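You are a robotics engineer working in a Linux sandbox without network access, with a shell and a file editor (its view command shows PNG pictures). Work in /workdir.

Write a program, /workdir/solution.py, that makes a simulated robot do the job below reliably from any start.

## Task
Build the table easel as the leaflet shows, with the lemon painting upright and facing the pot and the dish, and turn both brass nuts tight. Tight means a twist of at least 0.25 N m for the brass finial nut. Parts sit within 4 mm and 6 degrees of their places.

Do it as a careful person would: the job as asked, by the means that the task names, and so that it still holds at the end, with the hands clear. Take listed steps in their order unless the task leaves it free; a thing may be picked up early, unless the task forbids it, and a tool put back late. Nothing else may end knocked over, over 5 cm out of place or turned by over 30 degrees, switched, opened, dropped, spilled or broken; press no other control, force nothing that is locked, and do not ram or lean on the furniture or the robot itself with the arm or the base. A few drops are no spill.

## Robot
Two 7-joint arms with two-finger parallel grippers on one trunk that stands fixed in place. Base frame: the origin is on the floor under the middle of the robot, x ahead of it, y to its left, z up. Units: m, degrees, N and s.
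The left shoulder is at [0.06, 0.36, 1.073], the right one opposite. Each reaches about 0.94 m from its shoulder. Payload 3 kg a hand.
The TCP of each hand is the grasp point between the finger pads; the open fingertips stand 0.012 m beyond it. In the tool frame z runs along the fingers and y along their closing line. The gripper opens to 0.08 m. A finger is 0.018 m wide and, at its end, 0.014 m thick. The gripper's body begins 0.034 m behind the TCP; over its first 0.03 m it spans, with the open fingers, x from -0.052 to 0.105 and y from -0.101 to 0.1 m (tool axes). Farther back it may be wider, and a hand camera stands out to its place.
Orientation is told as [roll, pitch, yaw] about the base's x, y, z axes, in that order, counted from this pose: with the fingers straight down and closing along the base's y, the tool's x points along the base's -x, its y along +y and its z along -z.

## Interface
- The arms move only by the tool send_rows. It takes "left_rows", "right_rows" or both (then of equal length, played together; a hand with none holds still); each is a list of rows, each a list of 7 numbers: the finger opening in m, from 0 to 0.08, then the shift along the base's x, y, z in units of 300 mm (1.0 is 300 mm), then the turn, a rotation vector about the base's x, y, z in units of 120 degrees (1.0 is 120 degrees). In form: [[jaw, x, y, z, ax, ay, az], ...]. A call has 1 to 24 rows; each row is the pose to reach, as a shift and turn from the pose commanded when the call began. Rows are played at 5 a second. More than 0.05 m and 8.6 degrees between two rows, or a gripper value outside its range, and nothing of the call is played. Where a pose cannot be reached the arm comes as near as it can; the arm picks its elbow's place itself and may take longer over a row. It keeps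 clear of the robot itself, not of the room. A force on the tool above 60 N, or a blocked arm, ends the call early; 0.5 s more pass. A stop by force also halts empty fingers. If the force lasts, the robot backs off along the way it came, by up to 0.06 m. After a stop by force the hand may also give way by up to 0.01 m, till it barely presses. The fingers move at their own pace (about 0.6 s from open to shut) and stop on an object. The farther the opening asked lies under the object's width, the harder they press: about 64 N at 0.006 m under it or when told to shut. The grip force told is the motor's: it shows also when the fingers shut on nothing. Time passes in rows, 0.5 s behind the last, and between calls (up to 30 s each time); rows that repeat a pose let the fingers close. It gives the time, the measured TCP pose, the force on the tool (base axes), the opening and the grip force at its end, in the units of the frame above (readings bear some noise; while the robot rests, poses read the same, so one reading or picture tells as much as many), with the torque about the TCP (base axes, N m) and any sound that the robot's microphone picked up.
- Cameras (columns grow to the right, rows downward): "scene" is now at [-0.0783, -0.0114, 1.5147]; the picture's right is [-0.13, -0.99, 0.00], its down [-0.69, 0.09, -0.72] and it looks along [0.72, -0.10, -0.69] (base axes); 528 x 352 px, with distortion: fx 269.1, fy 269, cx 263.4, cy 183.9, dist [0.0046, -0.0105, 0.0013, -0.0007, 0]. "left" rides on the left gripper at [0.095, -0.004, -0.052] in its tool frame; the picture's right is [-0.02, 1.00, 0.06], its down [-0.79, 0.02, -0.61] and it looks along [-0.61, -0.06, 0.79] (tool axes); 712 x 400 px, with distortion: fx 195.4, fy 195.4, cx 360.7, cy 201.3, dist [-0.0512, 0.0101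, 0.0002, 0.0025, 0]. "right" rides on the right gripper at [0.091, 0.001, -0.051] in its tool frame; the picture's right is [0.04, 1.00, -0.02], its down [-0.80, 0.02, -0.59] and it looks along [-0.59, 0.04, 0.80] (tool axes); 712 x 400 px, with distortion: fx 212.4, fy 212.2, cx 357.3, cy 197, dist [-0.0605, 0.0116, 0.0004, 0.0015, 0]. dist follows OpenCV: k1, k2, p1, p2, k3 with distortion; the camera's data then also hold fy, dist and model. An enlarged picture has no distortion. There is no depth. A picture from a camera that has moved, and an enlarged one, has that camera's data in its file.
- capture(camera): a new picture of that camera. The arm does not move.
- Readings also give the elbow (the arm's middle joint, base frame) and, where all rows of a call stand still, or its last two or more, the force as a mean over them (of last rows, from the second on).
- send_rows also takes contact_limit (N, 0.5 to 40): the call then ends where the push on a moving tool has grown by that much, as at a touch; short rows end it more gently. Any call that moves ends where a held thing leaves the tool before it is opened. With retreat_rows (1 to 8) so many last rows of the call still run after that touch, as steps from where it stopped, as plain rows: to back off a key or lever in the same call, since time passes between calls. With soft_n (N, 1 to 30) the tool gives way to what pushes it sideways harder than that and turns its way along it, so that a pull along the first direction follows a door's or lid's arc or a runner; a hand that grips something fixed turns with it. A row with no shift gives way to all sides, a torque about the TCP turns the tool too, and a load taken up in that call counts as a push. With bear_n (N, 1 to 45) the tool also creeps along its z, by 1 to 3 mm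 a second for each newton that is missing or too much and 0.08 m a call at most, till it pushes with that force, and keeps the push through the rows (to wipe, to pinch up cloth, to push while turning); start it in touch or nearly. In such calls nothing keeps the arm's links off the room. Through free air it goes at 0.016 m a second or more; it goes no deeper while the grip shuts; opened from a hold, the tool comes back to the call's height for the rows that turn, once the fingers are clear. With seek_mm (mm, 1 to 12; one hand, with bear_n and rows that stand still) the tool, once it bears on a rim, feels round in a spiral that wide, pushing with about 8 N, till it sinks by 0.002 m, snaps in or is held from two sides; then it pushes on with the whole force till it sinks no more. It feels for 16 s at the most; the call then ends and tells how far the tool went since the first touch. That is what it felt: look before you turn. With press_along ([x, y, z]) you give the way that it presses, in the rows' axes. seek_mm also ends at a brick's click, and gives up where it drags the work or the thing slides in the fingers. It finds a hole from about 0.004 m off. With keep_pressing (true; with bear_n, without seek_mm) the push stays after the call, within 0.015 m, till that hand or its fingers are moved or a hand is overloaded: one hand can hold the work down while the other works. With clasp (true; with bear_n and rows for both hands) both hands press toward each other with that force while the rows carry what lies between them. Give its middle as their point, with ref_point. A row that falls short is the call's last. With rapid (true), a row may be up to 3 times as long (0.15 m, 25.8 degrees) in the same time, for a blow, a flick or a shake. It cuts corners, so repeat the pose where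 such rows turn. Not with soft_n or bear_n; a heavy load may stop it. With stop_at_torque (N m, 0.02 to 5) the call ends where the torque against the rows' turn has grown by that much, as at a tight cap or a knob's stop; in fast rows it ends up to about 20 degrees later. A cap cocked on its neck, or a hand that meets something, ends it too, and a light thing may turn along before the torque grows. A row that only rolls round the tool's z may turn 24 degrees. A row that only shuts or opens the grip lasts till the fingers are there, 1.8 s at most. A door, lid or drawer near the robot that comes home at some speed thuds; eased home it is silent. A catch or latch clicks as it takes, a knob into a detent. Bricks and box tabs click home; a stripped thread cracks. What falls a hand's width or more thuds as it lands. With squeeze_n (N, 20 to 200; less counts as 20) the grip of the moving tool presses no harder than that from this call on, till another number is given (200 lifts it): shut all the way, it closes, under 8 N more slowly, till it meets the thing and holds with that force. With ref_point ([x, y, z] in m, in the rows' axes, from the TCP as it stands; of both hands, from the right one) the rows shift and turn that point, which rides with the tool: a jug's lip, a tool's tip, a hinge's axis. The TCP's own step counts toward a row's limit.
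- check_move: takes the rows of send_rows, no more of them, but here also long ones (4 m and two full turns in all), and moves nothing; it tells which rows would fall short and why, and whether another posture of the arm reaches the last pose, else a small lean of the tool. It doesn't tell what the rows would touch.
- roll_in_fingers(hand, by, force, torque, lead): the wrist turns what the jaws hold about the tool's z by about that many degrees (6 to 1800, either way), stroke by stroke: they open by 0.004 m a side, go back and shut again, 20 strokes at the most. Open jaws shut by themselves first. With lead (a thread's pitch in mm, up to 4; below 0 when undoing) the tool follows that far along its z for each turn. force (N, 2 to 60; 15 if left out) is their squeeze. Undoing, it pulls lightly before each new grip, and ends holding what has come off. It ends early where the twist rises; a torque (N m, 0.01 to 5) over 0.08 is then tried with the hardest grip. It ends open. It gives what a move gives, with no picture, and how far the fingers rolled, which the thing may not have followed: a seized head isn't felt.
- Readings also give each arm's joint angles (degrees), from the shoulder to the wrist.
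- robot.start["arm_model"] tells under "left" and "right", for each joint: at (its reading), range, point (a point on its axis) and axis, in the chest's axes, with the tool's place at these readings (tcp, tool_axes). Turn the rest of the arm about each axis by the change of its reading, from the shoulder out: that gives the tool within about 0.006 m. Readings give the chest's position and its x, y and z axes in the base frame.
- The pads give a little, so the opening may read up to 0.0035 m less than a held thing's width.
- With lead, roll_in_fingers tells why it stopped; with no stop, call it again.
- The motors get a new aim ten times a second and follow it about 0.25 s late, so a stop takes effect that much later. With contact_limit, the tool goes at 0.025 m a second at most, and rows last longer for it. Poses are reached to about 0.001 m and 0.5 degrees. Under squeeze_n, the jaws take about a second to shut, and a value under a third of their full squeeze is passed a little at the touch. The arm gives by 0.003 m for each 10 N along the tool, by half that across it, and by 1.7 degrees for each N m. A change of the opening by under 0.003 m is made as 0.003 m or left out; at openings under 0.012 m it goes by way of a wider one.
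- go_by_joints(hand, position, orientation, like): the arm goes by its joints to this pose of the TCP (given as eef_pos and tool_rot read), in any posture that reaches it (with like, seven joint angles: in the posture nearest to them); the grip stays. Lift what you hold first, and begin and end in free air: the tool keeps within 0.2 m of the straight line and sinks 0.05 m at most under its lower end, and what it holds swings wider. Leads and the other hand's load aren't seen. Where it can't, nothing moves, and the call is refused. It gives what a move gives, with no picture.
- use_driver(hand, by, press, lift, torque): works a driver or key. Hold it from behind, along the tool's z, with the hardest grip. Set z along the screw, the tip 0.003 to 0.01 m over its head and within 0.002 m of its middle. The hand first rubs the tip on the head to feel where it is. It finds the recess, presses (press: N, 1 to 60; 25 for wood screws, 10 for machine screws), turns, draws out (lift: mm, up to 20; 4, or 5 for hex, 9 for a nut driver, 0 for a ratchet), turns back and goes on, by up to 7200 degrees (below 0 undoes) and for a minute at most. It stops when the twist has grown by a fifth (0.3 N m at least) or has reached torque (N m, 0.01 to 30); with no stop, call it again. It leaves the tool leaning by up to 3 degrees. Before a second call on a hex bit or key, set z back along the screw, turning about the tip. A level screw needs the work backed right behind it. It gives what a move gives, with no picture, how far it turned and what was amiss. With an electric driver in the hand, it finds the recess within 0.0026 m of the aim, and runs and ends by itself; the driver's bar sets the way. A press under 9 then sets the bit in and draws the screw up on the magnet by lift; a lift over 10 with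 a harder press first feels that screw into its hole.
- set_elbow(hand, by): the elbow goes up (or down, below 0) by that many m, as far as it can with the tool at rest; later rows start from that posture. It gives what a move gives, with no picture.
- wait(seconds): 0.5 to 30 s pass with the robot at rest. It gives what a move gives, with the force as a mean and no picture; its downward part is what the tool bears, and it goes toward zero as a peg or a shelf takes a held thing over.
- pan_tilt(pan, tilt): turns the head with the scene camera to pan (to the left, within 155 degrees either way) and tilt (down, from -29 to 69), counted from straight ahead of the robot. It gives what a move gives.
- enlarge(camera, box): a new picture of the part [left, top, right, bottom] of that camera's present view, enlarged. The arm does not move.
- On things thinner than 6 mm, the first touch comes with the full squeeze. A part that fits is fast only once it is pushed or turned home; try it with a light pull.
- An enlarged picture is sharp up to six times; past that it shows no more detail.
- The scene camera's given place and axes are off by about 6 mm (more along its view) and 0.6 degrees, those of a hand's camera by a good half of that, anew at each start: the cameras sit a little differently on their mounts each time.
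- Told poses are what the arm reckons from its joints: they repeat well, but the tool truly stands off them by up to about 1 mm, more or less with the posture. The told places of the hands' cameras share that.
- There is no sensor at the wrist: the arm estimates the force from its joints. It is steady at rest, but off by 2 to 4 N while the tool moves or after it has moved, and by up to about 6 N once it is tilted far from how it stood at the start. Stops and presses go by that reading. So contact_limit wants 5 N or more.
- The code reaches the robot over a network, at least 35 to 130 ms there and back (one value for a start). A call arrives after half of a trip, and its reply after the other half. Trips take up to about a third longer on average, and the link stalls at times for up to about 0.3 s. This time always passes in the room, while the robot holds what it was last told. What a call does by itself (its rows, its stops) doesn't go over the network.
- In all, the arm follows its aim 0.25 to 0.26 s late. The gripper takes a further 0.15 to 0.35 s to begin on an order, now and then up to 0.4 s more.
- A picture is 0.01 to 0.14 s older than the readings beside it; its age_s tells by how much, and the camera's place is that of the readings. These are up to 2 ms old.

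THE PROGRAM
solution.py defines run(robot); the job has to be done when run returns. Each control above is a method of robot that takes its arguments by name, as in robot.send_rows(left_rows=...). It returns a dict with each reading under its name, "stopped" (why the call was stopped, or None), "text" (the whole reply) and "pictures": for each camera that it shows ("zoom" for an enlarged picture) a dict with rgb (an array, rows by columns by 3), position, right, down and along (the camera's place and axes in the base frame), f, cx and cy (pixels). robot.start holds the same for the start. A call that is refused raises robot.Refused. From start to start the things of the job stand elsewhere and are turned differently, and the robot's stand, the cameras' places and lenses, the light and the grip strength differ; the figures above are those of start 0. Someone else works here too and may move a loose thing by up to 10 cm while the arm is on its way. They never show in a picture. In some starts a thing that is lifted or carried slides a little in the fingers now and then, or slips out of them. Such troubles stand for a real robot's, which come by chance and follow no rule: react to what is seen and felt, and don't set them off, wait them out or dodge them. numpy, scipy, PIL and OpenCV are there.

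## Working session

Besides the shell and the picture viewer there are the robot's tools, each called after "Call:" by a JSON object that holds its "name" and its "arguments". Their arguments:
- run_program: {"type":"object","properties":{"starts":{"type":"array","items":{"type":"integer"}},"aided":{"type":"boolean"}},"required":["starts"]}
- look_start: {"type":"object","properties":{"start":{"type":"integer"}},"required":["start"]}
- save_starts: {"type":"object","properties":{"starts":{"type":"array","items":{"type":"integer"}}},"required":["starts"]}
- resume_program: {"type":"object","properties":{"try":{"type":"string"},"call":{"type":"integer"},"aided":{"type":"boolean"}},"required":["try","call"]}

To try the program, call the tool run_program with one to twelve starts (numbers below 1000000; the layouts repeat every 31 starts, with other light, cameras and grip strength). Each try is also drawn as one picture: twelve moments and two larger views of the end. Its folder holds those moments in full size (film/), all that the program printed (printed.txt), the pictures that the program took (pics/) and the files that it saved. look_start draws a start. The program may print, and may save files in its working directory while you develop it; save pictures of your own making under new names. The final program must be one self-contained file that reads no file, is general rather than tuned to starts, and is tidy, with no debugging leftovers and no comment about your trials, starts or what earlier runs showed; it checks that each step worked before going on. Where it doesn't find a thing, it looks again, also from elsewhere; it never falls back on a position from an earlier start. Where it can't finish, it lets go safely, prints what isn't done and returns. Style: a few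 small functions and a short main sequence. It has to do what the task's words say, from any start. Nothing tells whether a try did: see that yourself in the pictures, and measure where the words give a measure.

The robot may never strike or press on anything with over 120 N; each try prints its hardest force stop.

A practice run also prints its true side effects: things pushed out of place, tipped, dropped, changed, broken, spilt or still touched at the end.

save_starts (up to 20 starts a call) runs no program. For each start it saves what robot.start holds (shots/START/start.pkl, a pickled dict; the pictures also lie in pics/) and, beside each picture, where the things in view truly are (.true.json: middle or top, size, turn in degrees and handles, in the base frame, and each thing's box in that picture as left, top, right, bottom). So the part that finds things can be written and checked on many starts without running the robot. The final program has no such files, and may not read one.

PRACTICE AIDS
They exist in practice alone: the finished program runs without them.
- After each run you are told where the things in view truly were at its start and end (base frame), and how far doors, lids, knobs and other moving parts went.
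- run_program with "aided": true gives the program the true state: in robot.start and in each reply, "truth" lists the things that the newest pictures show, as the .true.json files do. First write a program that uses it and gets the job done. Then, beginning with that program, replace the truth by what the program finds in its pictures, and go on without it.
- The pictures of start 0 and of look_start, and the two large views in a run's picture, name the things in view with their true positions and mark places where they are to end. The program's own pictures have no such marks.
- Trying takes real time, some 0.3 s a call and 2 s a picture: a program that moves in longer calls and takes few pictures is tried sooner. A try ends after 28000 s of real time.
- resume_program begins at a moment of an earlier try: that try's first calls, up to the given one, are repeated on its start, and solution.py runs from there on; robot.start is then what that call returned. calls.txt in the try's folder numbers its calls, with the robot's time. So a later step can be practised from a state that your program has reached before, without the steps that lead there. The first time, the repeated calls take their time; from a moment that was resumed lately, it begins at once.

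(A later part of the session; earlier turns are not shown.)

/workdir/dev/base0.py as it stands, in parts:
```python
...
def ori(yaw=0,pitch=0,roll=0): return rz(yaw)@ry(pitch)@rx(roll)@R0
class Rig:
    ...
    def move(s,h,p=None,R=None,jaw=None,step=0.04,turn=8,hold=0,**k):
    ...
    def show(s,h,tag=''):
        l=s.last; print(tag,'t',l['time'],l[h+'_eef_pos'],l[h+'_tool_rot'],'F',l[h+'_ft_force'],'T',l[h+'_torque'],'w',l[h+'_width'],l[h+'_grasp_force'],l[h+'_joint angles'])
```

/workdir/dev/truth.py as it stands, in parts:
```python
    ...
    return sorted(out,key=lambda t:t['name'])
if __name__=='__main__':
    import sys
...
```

Call:
{"name": "run_program", "arguments": {"starts": [2], "aided": true}}

```text
start 2: the program ran to its end; ended at 12 s after 11 calls; force stops 1, the hardest at 100 N; side effects: none; picture: runs/004_start2/film.png
truly, at the start (base frame, m): easel base middle [0.701, 0.014, 0.745], turned -89.0 degrees; easel upright middle [0.892, -0.192, 0.839], turned 78.0 degrees; easel brace middle [0.839, -0.18, 0.775], turned -102.0 degrees; ledge peg middle [0.736, -0.352, 0.737], turned -38.0 degrees; easel upright middle [0.881, -0.243, 0.839], turned 78.0 degrees; easel brace middle [0.828, -0.231, 0.775], turned 77.0 degrees; ledge peg middle [0.669, -0.127, 0.737], turned 172.0 degrees; easel ledge middle [0.798, 0.253, 0.74], turned -7.0 degrees; lemon painting middle [0.592, 0.24, 0.778], turned 79.0 degrees; dark clamp bar middle [0.77, 0.156, 0.74], turned -8.0 degrees; easel head rail middle [0.745, 0.35, 0.739], turned -19.0 degrees; blue water pot middle [0.646, -0.292, 0.752], turned 15.0 degrees; white paint dish middle [0.723, -0.234, 0.741], turned -41.0 degrees; brass finial nut middle [0.563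, -0.194, 0.739], turned -99.0 degrees; brass finial nut middle [0.653, -0.209, 0.739], turned -114.0 degrees; slotted block middle [0.592, 0.24, 0.742], turned -101.0 degrees
truly, at the end (base frame, m): easel base middle [0.701, 0.014, 0.745], turned -89.0 degrees; easel upright middle [0.892, -0.192, 0.839], turned 78.0 degrees; easel brace middle [0.839, -0.18, 0.775], turned -102.0 degrees; ledge peg middle [0.736, -0.352, 0.737], turned -38.0 degrees; easel upright middle [0.881, -0.243, 0.839], turned 78.0 degrees; easel brace middle [0.828, -0.231, 0.775], turned 77.0 degrees; ledge peg middle [0.669, -0.127, 0.737], turned 172.0 degrees; easel ledge middle [0.798, 0.253, 0.74], turned -7.0 degrees; lemon painting middle [0.592, 0.24, 0.778], turned 79.0 degrees; dark clamp bar middle [0.77, 0.156, 0.74], turned -8.0 degrees; easel head rail middle [0.745, 0.35, 0.739], turned -19.0 degrees; blue water pot middle [0.646, -0.292, 0.752], turned 15.0 degrees; white paint dish middle [0.723, -0.234, 0.741], turned -41.0 degrees; brass finial nut middle [0.563, -0.194, 0.739], turned -99.0 degrees; brass finial nut middle [0.653, -0.209, 0.739], turned -114.0 degrees; parts block middle [0.856, -0.21, 0.747], turned -102.0 degrees
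gb': (354, 528, 3)}
4.41 times; it has an f, cx and cy of its own dict_keys(['stopped', 'text', '4.41 times; it has an f, cx and cy of its own', 'truth', 'pictures']) {'position': array([-7.3100e-02,  2.0000e-04,  1.5235e+00]), 'right': array([ 0.0015, -1.    ,  0.    ]), 'down': array([-0.6176, -0.0009, -0.7865]), 'along': array([ 0.7865,  0.0012, -0.6176]), 'f': 1085.4, 'cx': 479.8, 'cy': 159.4, 'age_s': 0.038, 'rgb': (354, 528, 3)}
5.06 times; it has an f, cx and cy of its own dict_keys(['stopped', 'text', '5.06 times; it has an f, cx and cy of its own', 'truth', 'pictures']) {'position': array([-7.3100e-02,  2.0000e-04,  1.5235e+00]), 'right': array([ 0.0015, -1.    ,  0.    ]), 'down': array([-0.6176, -0.0009, -0.7865]), 'along': array([ 0.7865,  0.0012, -0.6176]), 'f': 1245.8, 'cx': 208.6, 'cy': 131.7, 'age_s': 0.018, 'rgb': (354, 528, 3)}
2.95 times; it has an f, cx and cy of its own dict_keys(['stopped', 'text', '2.95 times; it has an f, cx and cy of its own', 'truth', 'pictures']) {'position': array([-7.3100e-02,  2.0000e-04,  1.5235e+00]), 'right': array([ 0.0015, -1.    ,  0.    ]), 'down': array([-0.6176, -0.0009, -0.7865]), 'along': array([ 0.7865,  0.0012, -0.6176]), 'f': 727.5, 'cx': -4.4, 'cy': 194.8, 'age_s': 0.035, 'rgb': (354, 528, 3)}
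time: 11.4
left_eef_pos: [0.4641, 0.4546, 1.0834]
left_tool_rot: [-0.3, 1.1, -3.5]
left_ft_force: [-1.6, 0.1, 0.3]
left_torque: [0.06, -0.1, -0.07]
left_width: 0.08
left_grasp_force: 0.1
left_joint angles: [0.4, -23.6, -12.5, 140.4, -5.5, 64.0, -12.0]
left_elbow: [0.0068, 0.3781, 1.3949]
right_eef_pos: [0.749, -0.002, 1.0004]
right_tool_rot: [0.1, -25.0, -0.1]
right_ft_force: [-1.3, 1.4, 0.5]
right_torque: [-0.14, 0.17, -0.06]
right_width: 0.08
right_grasp_force: 0.0
right_joint angles: [23.3, 34.8, 7.0, 86.0, -24.9, 39.6, 44.9]
right_elbow: [0.2829, -0.253, 1.2859]
right joints allow a turn about the tool's z of: [110.0, -270.0]
chest position: [0.0002, 0.0001, 1.073]
chest axes: [[1.0, 0.0, -0.0001], [0.0, 1.0, -0.0001], [0.0001, 0.0001, 1.0]]
head pan, tilt: [0.1, 38.1]
stops so far: 1, the hardest at 100 N
1.79 times; it has an f, cx and cy of its own dict_keys(['stopped', 'text', '1.79 times; it has an f, cx and cy of its own', 'truth', 'pictures']) {'position': array([ 0.6489, -0.0082,  1.0063]), 'right': array([0.0274, 0.9975, 0.0648]), 'down': array([ 0.5827, -0.0687,  0.8098]), 'along': array([ 0.8122,  0.0155, -0.5831]), 'f': 420.5, 'cx': 365.6, 'cy': 189.2, 'age_s': 0.031, 'rgb': (398, 712, 3)}
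```

```bash
cd /workdir; ls runs/004_start2 runs/004_start2/pics; cut -c1-900 runs/004_start2/printed.txt | head -70; cat runs/004_start2/calls.txt | cut -c1-200
```

```text
runs/004_start2:
calls.txt
film
film.png
pics
printed.txt
solution.py

runs/004_start2/pics:
000_left.json
000_left.png
000_right.json
000_right.png
000_scene.json
000_scene.png
005_scene.json
005_scene.png
006_zoom.json
006_zoom.png
007_zoom.json
007_zoom.png
008_zoom.json
008_zoom.png
009_zoom.json
009_zoom.png
011_right.json
011_right.png
012_zoom.json
012_zoom.png
[{'name': 'easel base', 'centre': [0.701, 0.014, 0.745], 'size': [0.196, 0.177, 0.024], 'yaw': -89.0, 'tilt': 0, 'foot_top_z': [0.733, 0.757]}, {'name': 'easel upright', 'centre': [0.892, -0.192, 0.839], 'size': [0.015, 0.015, 0.204], 'yaw': 78.0, 'tilt': 0, 'foot_top_z': [0.738, 0.941]}, {'name': 'easel brace', 'centre': [0.839, -0.18, 0.775], 'size': [0.011, 0.051, 0.047], 'yaw': -102.0, 'tilt': 0, 'foot_top_z': [0.752, 0.798]}, {'name': 'ledge peg', 'centre': [0.736, -0.352, 0.737], 'size': [0.019, 0.046, 0.008], 'yaw': -38.0, 'tilt': 0, 'foot_top_z': [0.733, 0.741]}, {'name': 'easel upright', 'centre': [0.881, -0.243, 0.839], 'size': [0.015, 0.015, 0.204], 'yaw': 78.0, 'tilt': 0, 'foot_top_z': [0.738, 0.941]}, {'name': 'easel brace', 'centre': [0.828, -0.231, 0.775], 'size': [0.011, 0.051, 0.047], 'yaw': 77.0, 'tilt': 0, 'foot_top_z': [0.752, 0.798]}, {'name': 'ledge peg', 'centre': 
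STOP send_rows stopped in row 10 (left hand): the force on the tool passed its limit at 100 N (the readings are from after the stop); the commanded pose is now the measured one
time: 3.1
left_eef_pos: [0.463, 0.4556, 1.0837]
left_tool_rot: [0.2, 1.4, -4.0]
left_ft_force: [1.0, -4.4, -0.9]
left_torque: [0.19, 0.14, 0.07]
left_width: 0.08
left_grasp_force: 0.0
left_joint angles: [0.3, -23.6, -12.4, 140.4, -6.1, 64.2, -12.3]
left_elbow: [0.0068, 0.3781, 1.3949]
right_eef_pos: [0.6026, -0.3389, 1.0734]
right_tool_rot: [0.0, 0.0, 0.0]
right_ft_force: [-0.6, -0.1, 0.5]
right_torque: [-0.05, 0.12, -0.07]
right_width: 0.08
right_grasp_force: 0.0
right_joint angles: [3.3, -0.9, -1.1, 119.2, 0.0, 61.6, 2.3]
right_elbow: [0.1381, -0.3569, 1.3898]
left joints allow a turn about the tool's z of: [240.0, -140.0]
chest position: [0.0002, -0.0001, 1.073]
chest axes: [[1.0, 0.0, 0.0], [0.0, 1.0, 0.0001], [0.0, -0.0001, 1.0]]
head pan, tilt: [2.3, 45.0]
stops so far: 1, the hardest at 100 N
stopped in row 10 (left hand): the force on the tool passed its limit at 100 N (the readings are from after the stop); the commanded pose is now the measured one
dict_keys(['stopped', 'text', 'time', 'left_eef_pos', 'left_tool_rot', 'left_ft_force', 'left_torque', 'left_width', 'left_grasp_force', 'left_joint angles', 'left_elbow', 'right_eef_pos', 'right_tool_rot', 'right_ft_force', 'right_torque', 'right_width', 'right_grasp_force', 'right_joint angles', 'right_elbow', "left joints allow a turn about the tool's z of", 'chest position', 'chest axes', 'head pan, tilt', 'stops so far', 'stopped in row 10 (left hand)', 'truth', 'pictures'])
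time: 6.7
left_eef_pos: [0.4641, 0.4549, 1.0836]
left_tool_rot: [-0.3, 1.1, -3.5]
left_ft_force: [-1.1, 0.8, -0.3]
left_torque: [0.04, 0.11, -0.06]
left_width: 0.08
left_grasp_force: 0.2
left_joint angles: [0.4, -23.6, -12.5, 140.4, -5.5, 64.0, -12.0]
left_elbow: [0.0068, 0.3781, 1.3949]
right_eef_pos: [0.4509, -0.4992, 1.0993]
right_tool_rot: [0.0, 0.0, 0.0]
right_ft_force: [1.0, -0.1, 1.3]
right_torque: [-0.02, 0.15, -0.12]
right_width: 0.08
right_grasp_force: 0.0
right_joint angles: [-6.3, -25.1, -12.0, 139.5, -5.6, 65.1, -14.9]
right_elbow: [-0.0018, -0.37, 1.3932]
chest position: [0.0001, -0.0, 1.073]
chest axes: [[1.0, 0.0, 0.0], [0.0, 1.0, 0.0], [0.0, 0.0, 1.0]]
head pan, tilt: [0.1, 38.1]
stops so far: 1, the hardest at 100 N
taken dict_keys(['stopped', 'text', 'taken', 'truth', 'pictures'])
4.43 times; it has an f, cx and cy of its own dict_keys(['stopped', 'text', '4.43 times; it has an f, cx and cy of its own', 'truth', 'pictures']) {'position': array([-7.3100e-02,  2.0000e-04,  1.5235e+00]), 'right': array([ 0.0015, -1.    ,  0.    ]), 'down': array([-0.6176, -0.0009, -0.7865]), 'along': array([ 0.7865,  0.0012, -0.6176]), 'f': 1090.9, 'cx': 242.1, 'cy': 425.0, 'age_s': 0.034, 'rgb': (354, 528, 3)}
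4.41 times; it has an f, cx and cy of its own dict_keys(['stopped', 'text', '4.41 times; it has an f, cx and cy of its own', 'truth', 'pictures']) {'position': array([-7.3100e-02,  2.0000e-04,  1.5235e+00]), 'right': array([ 0.0015, -1.    ,  0.    ]), 'down': array([-0.6176, -0.0009, -0.7865]), 'along': array([ 0.7865,  0.0012, -0.6176]), 'f': 1085.4, 'cx': 479.8, 'cy': 159.4, 'age_s': 0.038, 'rgb': (354, 528, 3)}
5.06 times; it has an f, cx and cy of its own dict_keys(['stopped', 'text', '5.06 times; it has an f, cx and cy of its own', 'truth', 'pictures']) {'position': array([-7.3100e-02,  2.0000e-04,  1.5235e+00]), 'right': array([ 0.0015, -1.    ,  0.    ]), 'down': array([-0.6176, -0.0009, -0.7865]), 'along': array([ 0.7865,  0.0012, -0.6176]), 'f': 1245.8, 'cx': 208.6, 'cy': 131.7, 'age_s': 0.018, 'rgb': (354, 528, 3)}
2.95 times; it has an f, cx and cy of its own dict_keys(['stopped', 'text', '2.95 times; it has an f, cx and cy of its own', 'truth', 'pictures']) {'position': array([-7.3100e-02,  2.0000e-04,  1.5235e+00]), 'right': array([ 0.0015, -1.    ,  0.    ]), 'down': array([-0.6176, -0.0009, -0.7865]), 'along': array([ 0.7865,  0.0012, -0.6176]), 'f': 727.5, 'cx': -4.4, 'cy': 194.8, 'age_s': 0.035, 'rgb': (354, 528, 3)}
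time: 11.4
left_eef_pos: [0.4641, 0.4546, 1.0834]
left_tool_rot: [-0.3, 1.1, -3.5]
left_ft_force: [-1.6, 0.1, 0.3]
left_torque: [0.06, -0.1, -0.07]
left_width: 0.08
left_grasp_force: 0.1
left_joint angles: [0.4, -23.6, -12.5, 140.4, -5.5, 64.0, -12.0]
left_elbow: [0.0068, 0.3781, 1.3949]
right_eef_pos: [0.749, -0.002, 1.0004]
right_tool_rot: [0.1, -25.0, -0.1]
right_ft_force: [-1.3, 1.4, 0.5]
right_torque: [-0.14, 0.17, -0.06]
right_width: 0.08
right_grasp_force: 0.0
right_joint angles: [23.3, 34.8, 7.0, 86.0, -24.9, 39.6, 44.9]
right_elbow: [0.2829, -0.253, 1.2859]
right joints allow a turn about the tool's z of: [110.0, -270.0]
1 3.1 s send_rows
2 5.6 s send_rows
3 6.7 s pan_tilt
4 6.8 s capture
5 6.9 s enlarge
6 7.0 s enlarge
7 7.0 s enlarge
8 7.1 s enlarge
9 11.4 s send_rows
10 11.5 s capture
11 11.6 s enlarge
```

View /workdir/runs/004_start2/film.png

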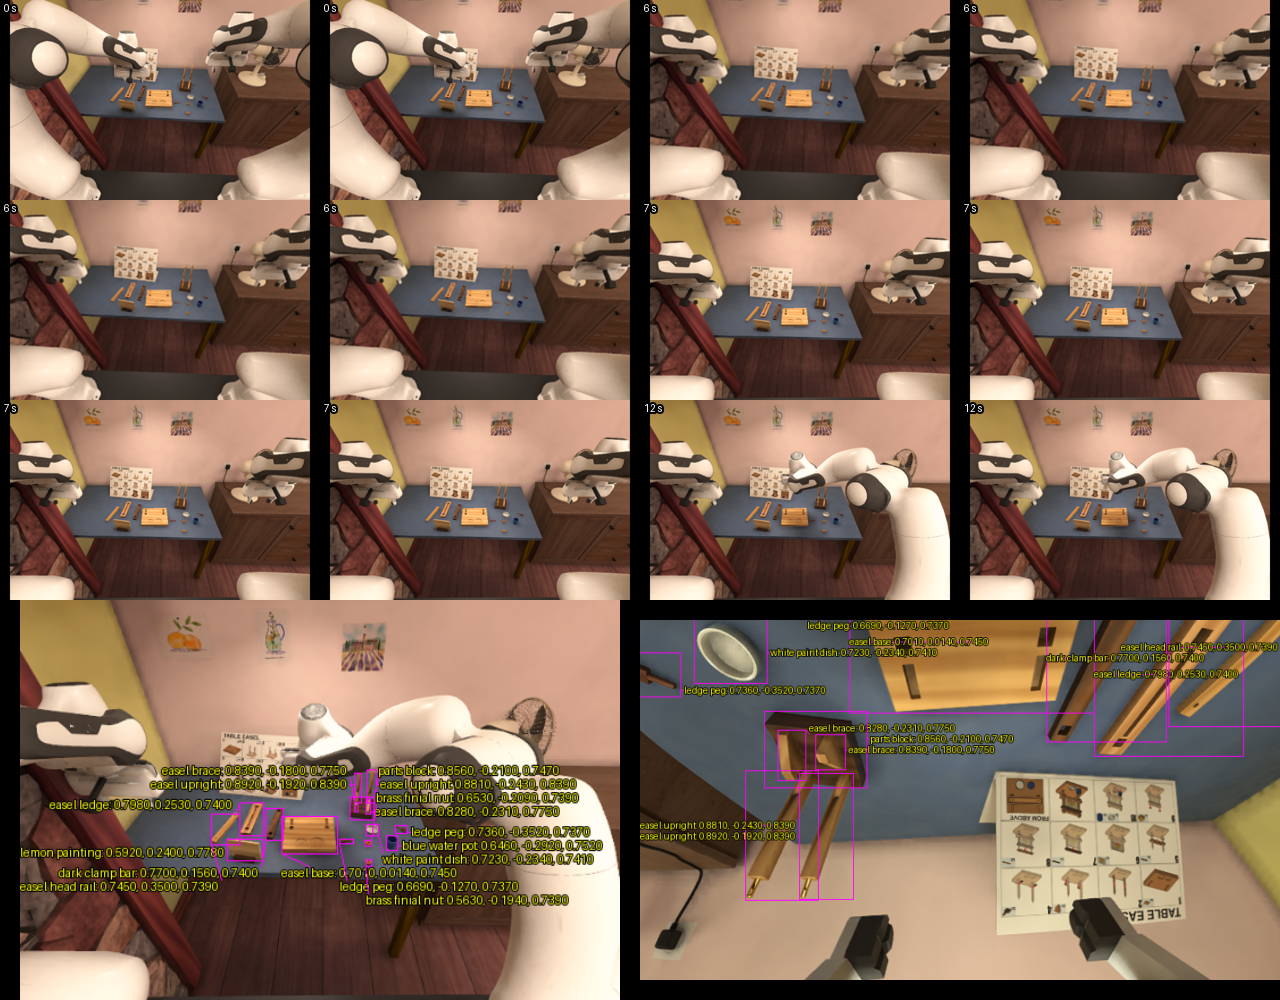

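```bash
cd /workdir; cat > dev/sheet.py <<'E'
import sys,cv2,numpy as np
def sheet(files,out,cols=4,scale=1,rot=False,labels=None):
    ims=[]
    for i,f in enumerate(files):
        im=cv2.imread(f) if isinstance(f,str) else f
        if rot: im=im[::-1,::-1].copy()
        if scale!=1: im=cv2.resize(im,None,fx=scale,fy=scale,interpolation=cv2.INTER_AREA if scale<1 else cv2.INTER_CUBIC)
        im=im.copy()
        t=labels[i] if labels else (f.replace('/pics','').replace('runs/','').replace('shots/','')[-28:-4] if isinstance(f,str) else str(i))
        cv2.putText(im,t,(3,14),0,.45,(0,0,0),3);cv2.putText(im,t,(3,14),0,.45,(0,255,255),1)
        ims.append(im)
    H=max(i.shape[0] for i in ims);W=max(i.shape[1] for i in ims)
    ims=[cv2.copyMakeBorder(i,0,H-i.shape[0],0,W-i.shape[1],0) for i in ims]
    while len(ims)%cols: ims.append(ims[0]*0)
    cv2.imwrite(out,np.vstack([np.hstack(ims[i:i+cols]) for i in range(0,len(ims),cols)]))
if __name__=='__main__':
    sheet(sys.argv[5:],sys.argv[1],int(sys.argv[2]),float(sys.argv[3]),sys.argv[4]=='1')
E
python3 dev/sheet.py dev/s.png 5 0.7 0 $(for i in $(seq 0 29); do echo shots/$i/pics/000_scene.png; done)
cat > dev/e1.py <<'E'
def proj(p,X):
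    d=np.array(X)-p['position']; z=d@p['along']
    return np.array([p['cx']+p['f']*(d@p['right'])/z,p['cy']+p['f']*(d@p['down'])/z])
def zoom(g,h,X,w):
    p=g.r.capture(camera=h)['pictures'][h] if not hasattr(g,'pic') or g.pic is None else g.pic
    g.pic=p
    u,v=proj(p,X); 
    b=[u-w/2,v-w*.28,u+w/2,v+w*.28]
    b=[int(max(0,b[0])),int(max(0,b[1])),int(min(711,b[2])),int(min(399,b[3]))]
    o=g.r.enlarge(camera=h,box=b); print(b,o['text'])
def look(g,h,X,d=0.25,yaw=0,pitch=20):
    R=ori(yaw,pitch); cam=np.array([.093,0,-.052]); al=np.array([-.6,0,.8])
    g.move(h,np.array(X)-R@(cam+al*d),R); g.pic=None; g.show(h)
def run(robot):
    g=Rig(robot)
    T={}
    for t in robot.start['truth']: T.setdefault(t['name'],[]).append(np.array(t['centre']))
    g.move('right',[0.45,-0.35,1.1],ori())
    o=g.move('left',[0.85,0.17,0.97],ori(0,-25));g.pic=None
    X=np.array([1.06,0.19,0.83])
    zoom(g,'left',X,260)
    for dy in (.08,0,-.08):
        for dz in (.04,-.04): zoom(g,'left',X+[0,dy,dz],110)
    look(g,'left',T['easel ledge'][0],0.3)
    for n in ('easel ledge','dark clamp bar','easel head rail'): zoom(g,'left',T[n][0],240)
    look(g,'left',T['easel base'][0],0.28,0,30)
    zoom(g,'left',T['easel base'][0],260)
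    g.move('left',[0.45,0.3,1.1],ori())
    X=(T['easel upright'][0]+T['easel upright'][1])/2
    look(g,'right',X,0.28,-12,-20)
    zoom(g,'right',X,300)
    for dz in (.08,0,-.06): zoom(g,'right',X+[0,0,dz],140)
    X=T['brass finial nut'][1]
    look(g,'right',X,0.2,0,0)
    for n in ('brass finial nut','ledge peg','blue water pot','white paint dish'):
        for X in T[n]: zoom(g,'right',X,110)
E
cat dev/base0.py dev/e1.py > solution.py
```

```text
(no output)
```

View /workdir/dev/s.png

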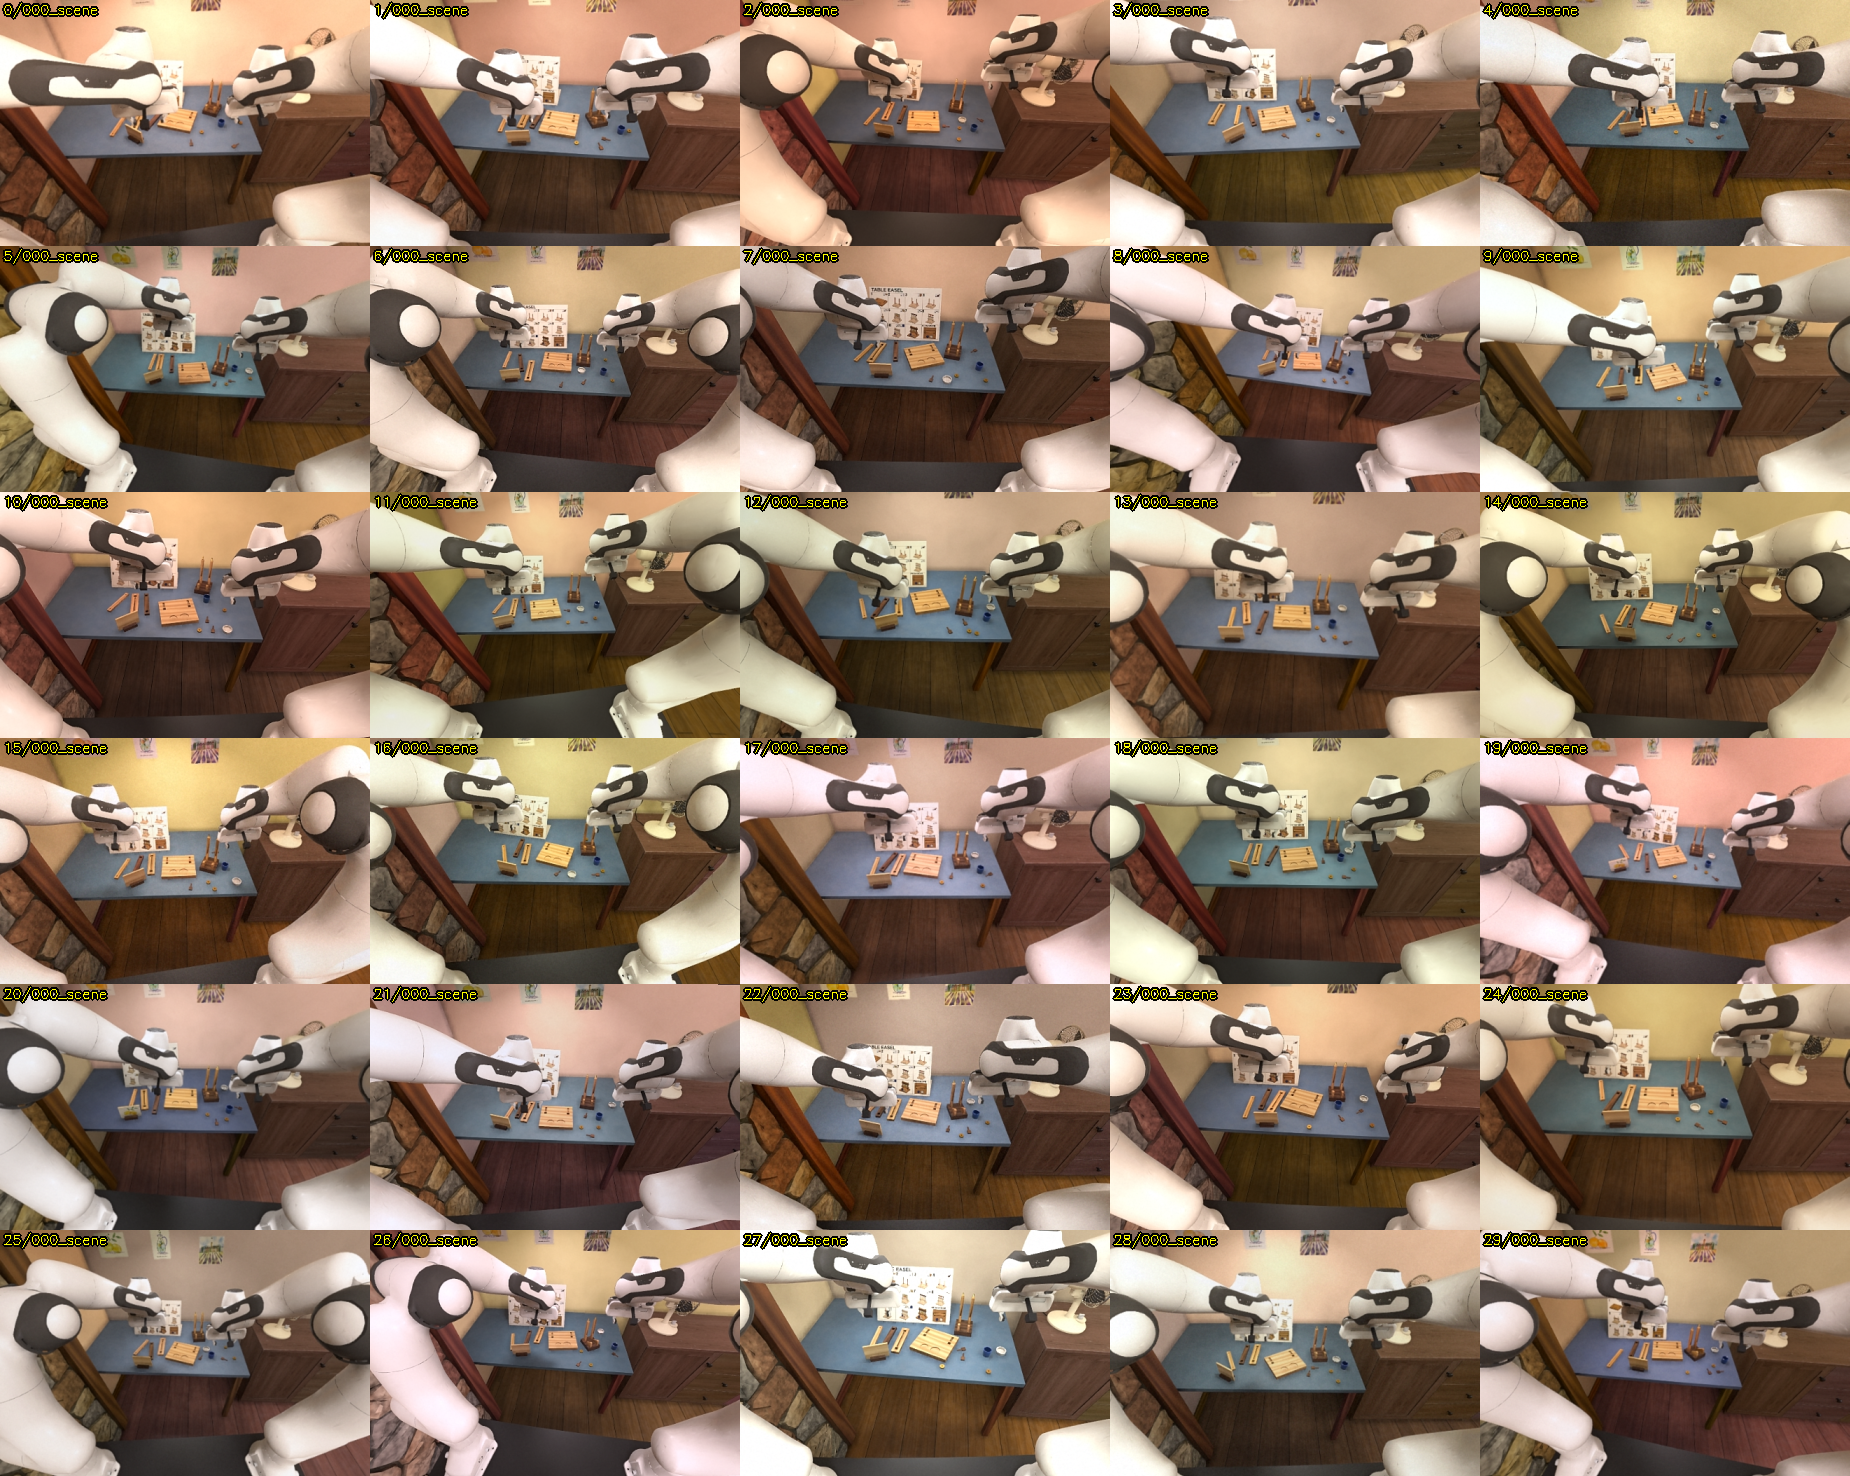

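Call:
{"name": "run_program", "arguments": {"starts": [2], "aided": true}}

```text
start 2: the program ran to its end; ended at 18 s after 33 calls; force stops 0; side effects: none; picture: runs/005_start2/film.png
truly, at the start (base frame, m): easel base middle [0.701, 0.014, 0.745], turned -89.0 degrees; easel upright middle [0.892, -0.192, 0.839], turned 78.0 degrees; easel brace middle [0.839, -0.18, 0.775], turned -102.0 degrees; ledge peg middle [0.736, -0.352, 0.737], turned -38.0 degrees; easel upright middle [0.881, -0.243, 0.839], turned 78.0 degrees; easel brace middle [0.828, -0.231, 0.775], turned 77.0 degrees; ledge peg middle [0.669, -0.127, 0.737], turned 172.0 degrees; easel ledge middle [0.798, 0.253, 0.74], turned -7.0 degrees; lemon painting middle [0.592, 0.24, 0.778], turned 79.0 degrees; dark clamp bar middle [0.77, 0.156, 0.74], turned -8.0 degrees; easel head rail middle [0.745, 0.35, 0.739], turned -19.0 degrees; blue water pot middle [0.646, -0.292, 0.752], turned 15.0 degrees; white paint dish middle [0.723, -0.234, 0.741], turned -41.0 degrees; brass finial nut middle [0.563, -0.194, 0.739], turned -99.0 degrees; brass finial nut middle [0.653, -0.209, 0.739], turned -114.0 degrees; slotted block middle [0.592, 0.24, 0.742], turned -101.0 degrees
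truly, at the end (base frame, m): easel base middle [0.701, 0.014, 0.745], turned -89.0 degrees; easel upright middle [0.892, -0.192, 0.839], turned 78.0 degrees; easel brace middle [0.839, -0.18, 0.775], turned -102.0 degrees; ledge peg middle [0.736, -0.352, 0.737], turned -38.0 degrees; easel upright middle [0.881, -0.243, 0.839], turned 78.0 degrees; easel brace middle [0.828, -0.231, 0.775], turned 77.0 degrees; ledge peg middle [0.669, -0.127, 0.737], turned 172.0 degrees; easel ledge middle [0.798, 0.253, 0.74], turned -7.0 degrees; lemon painting middle [0.592, 0.24, 0.778], turned 79.0 degrees; dark clamp bar middle [0.77, 0.156, 0.74], turned -8.0 degrees; easel head rail middle [0.745, 0.35, 0.739], turned -19.0 degrees; blue water pot middle [0.646, -0.292, 0.752], turned 15.0 degrees; white paint dish middle [0.723, -0.234, 0.741], turned -41.0 degrees; brass finial nut middle [0.563, -0.194, 0.739], turned -99.0 degrees; brass finial nut middle [0.653, -0.209, 0.739], turned -114.0 degrees; parts block middle [0.856, -0.21, 0.747], turned -102.0 degrees
[232, 144, 492, 289] 2.69 times; it has an f, cx and cy of its own
[365, 209, 475, 271] 6.27 times; it has an f, cx and cy of its own
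[355, 162, 465, 223] 6.38 times; it has an f, cx and cy of its own
[309, 211, 419, 272] 6.41 times; it has an f, cx and cy of its own
[306, 163, 416, 225] 6.39 times; it has an f, cx and cy of its own
[255, 212, 365, 273] 6.42 times; it has an f, cx and cy of its own
[257, 165, 367, 227] 6.38 times; it has an f, cx and cy of its own
 t 5.8 [0.7793, 0.2526, 0.9467] [-0.2, 19.5, -0.2] F [-0.6, 0.3, -0.5] T [0.01, 0.0, 0.11] w 0.08 0.0 [6.5, 66.0, 3.7, 29.7, -0.3, 103.6, 8.4]
[230, 137, 470, 272] 2.90 times; it has an f, cx and cy of its own
[157, 120, 397, 254] 2.91 times; it has an f, cx and cy of its own
[307, 94, 547, 229] 2.88 times; it has an f, cx and cy of its own
 t 7.2 [0.7755, 0.2415, 0.945] [-0.2, 20.1, -0.2] F [-0.4, 2.1, 1.0] T [-0.16, -0.08, 0.09] w 0.08 0.0 [7.4, 69.2, 4.0, 24.1, -0.4, 106.6, 9.3]
[40, 71, 300, 216] 2.69 times; it has an f, cx and cy of its own
 t 14.4 [0.7602, -0.1914, 0.9752] [-0.2, -20.0, -11.7] F [-1.1, 0.3, -0.1] T [-0.04, -0.13, -0.02] w 0.08 0.2 [11.5, 27.7, 3.5, 99.8, -18.0, 35.8, 39.1]
[219, 151, 519, 319] 2.35 times; it has an f, cx and cy of its own
[305, 267, 445, 346] 4.96 times; it has an f, cx and cy of its own
[299, 195, 439, 274] 5.02 times; it has an f, cx and cy of its own
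[296, 157, 436, 236] 5.03 times; it has an f, cx and cy of its own
 t 17.1 [0.6265, -0.2078, 0.8468] [0.2, -0.1, -0.2] F [0.0, 0.2, 1.0] T [-0.25, -0.02, -0.05] w 0.08 0.1 [3.7, 26.2, 11.3, 119.4, -8.5, 34.9, 21.0]
[331, 86, 441, 147] 6.45 times; it has an f, cx and cy of its own
[314, 203, 424, 265] 6.40 times; it has an f, cx and cy of its own
[174, 280, 284, 342] 6.15 times; it has an f, cx and cy of its own
[409, 210, 519, 271] 6.39 times; it has an f, cx and cy of its own
[204, 214, 314, 276] 6.34 times; it has an f, cx and cy of its own
[291, 265, 401, 327] 6.34 times; it has an f, cx and cy of its own
```

```bash
cd /workdir; ls runs/005_start2/pics/*.png | xargs -n1 basename | tr '\n' ' '; grep STOP runs/005_start2/printed.txt; Z=($(ls runs/005_start2/pics/*zoom.png)); python3 dev/sheet.py dev/s.png 2 1.3 1 ${Z[@]:1:6}; python3 dev/sheet.py dev/s2.png 2 1.2 1 ${Z[@]:7:8}; python3 dev/sheet.py dev/s3.png 3 0.8 1 ${Z[@]:15:6}
```

```text
000_left.png 000_right.png 000_scene.png 003_left.png 004_zoom.png 005_zoom.png 006_zoom.png 007_zoom.png 008_zoom.png 009_zoom.png 010_zoom.png 013_left.png 014_zoom.png 015_zoom.png 016_zoom.png 018_left.png 019_zoom.png 023_right.png 024_zoom.png 025_zoom.png 026_zoom.png 027_zoom.png 030_right.png 031_zoom.png 032_zoom.png 033_zoom.png 034_zoom.png 035_zoom.png 036_zoom.png 
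```

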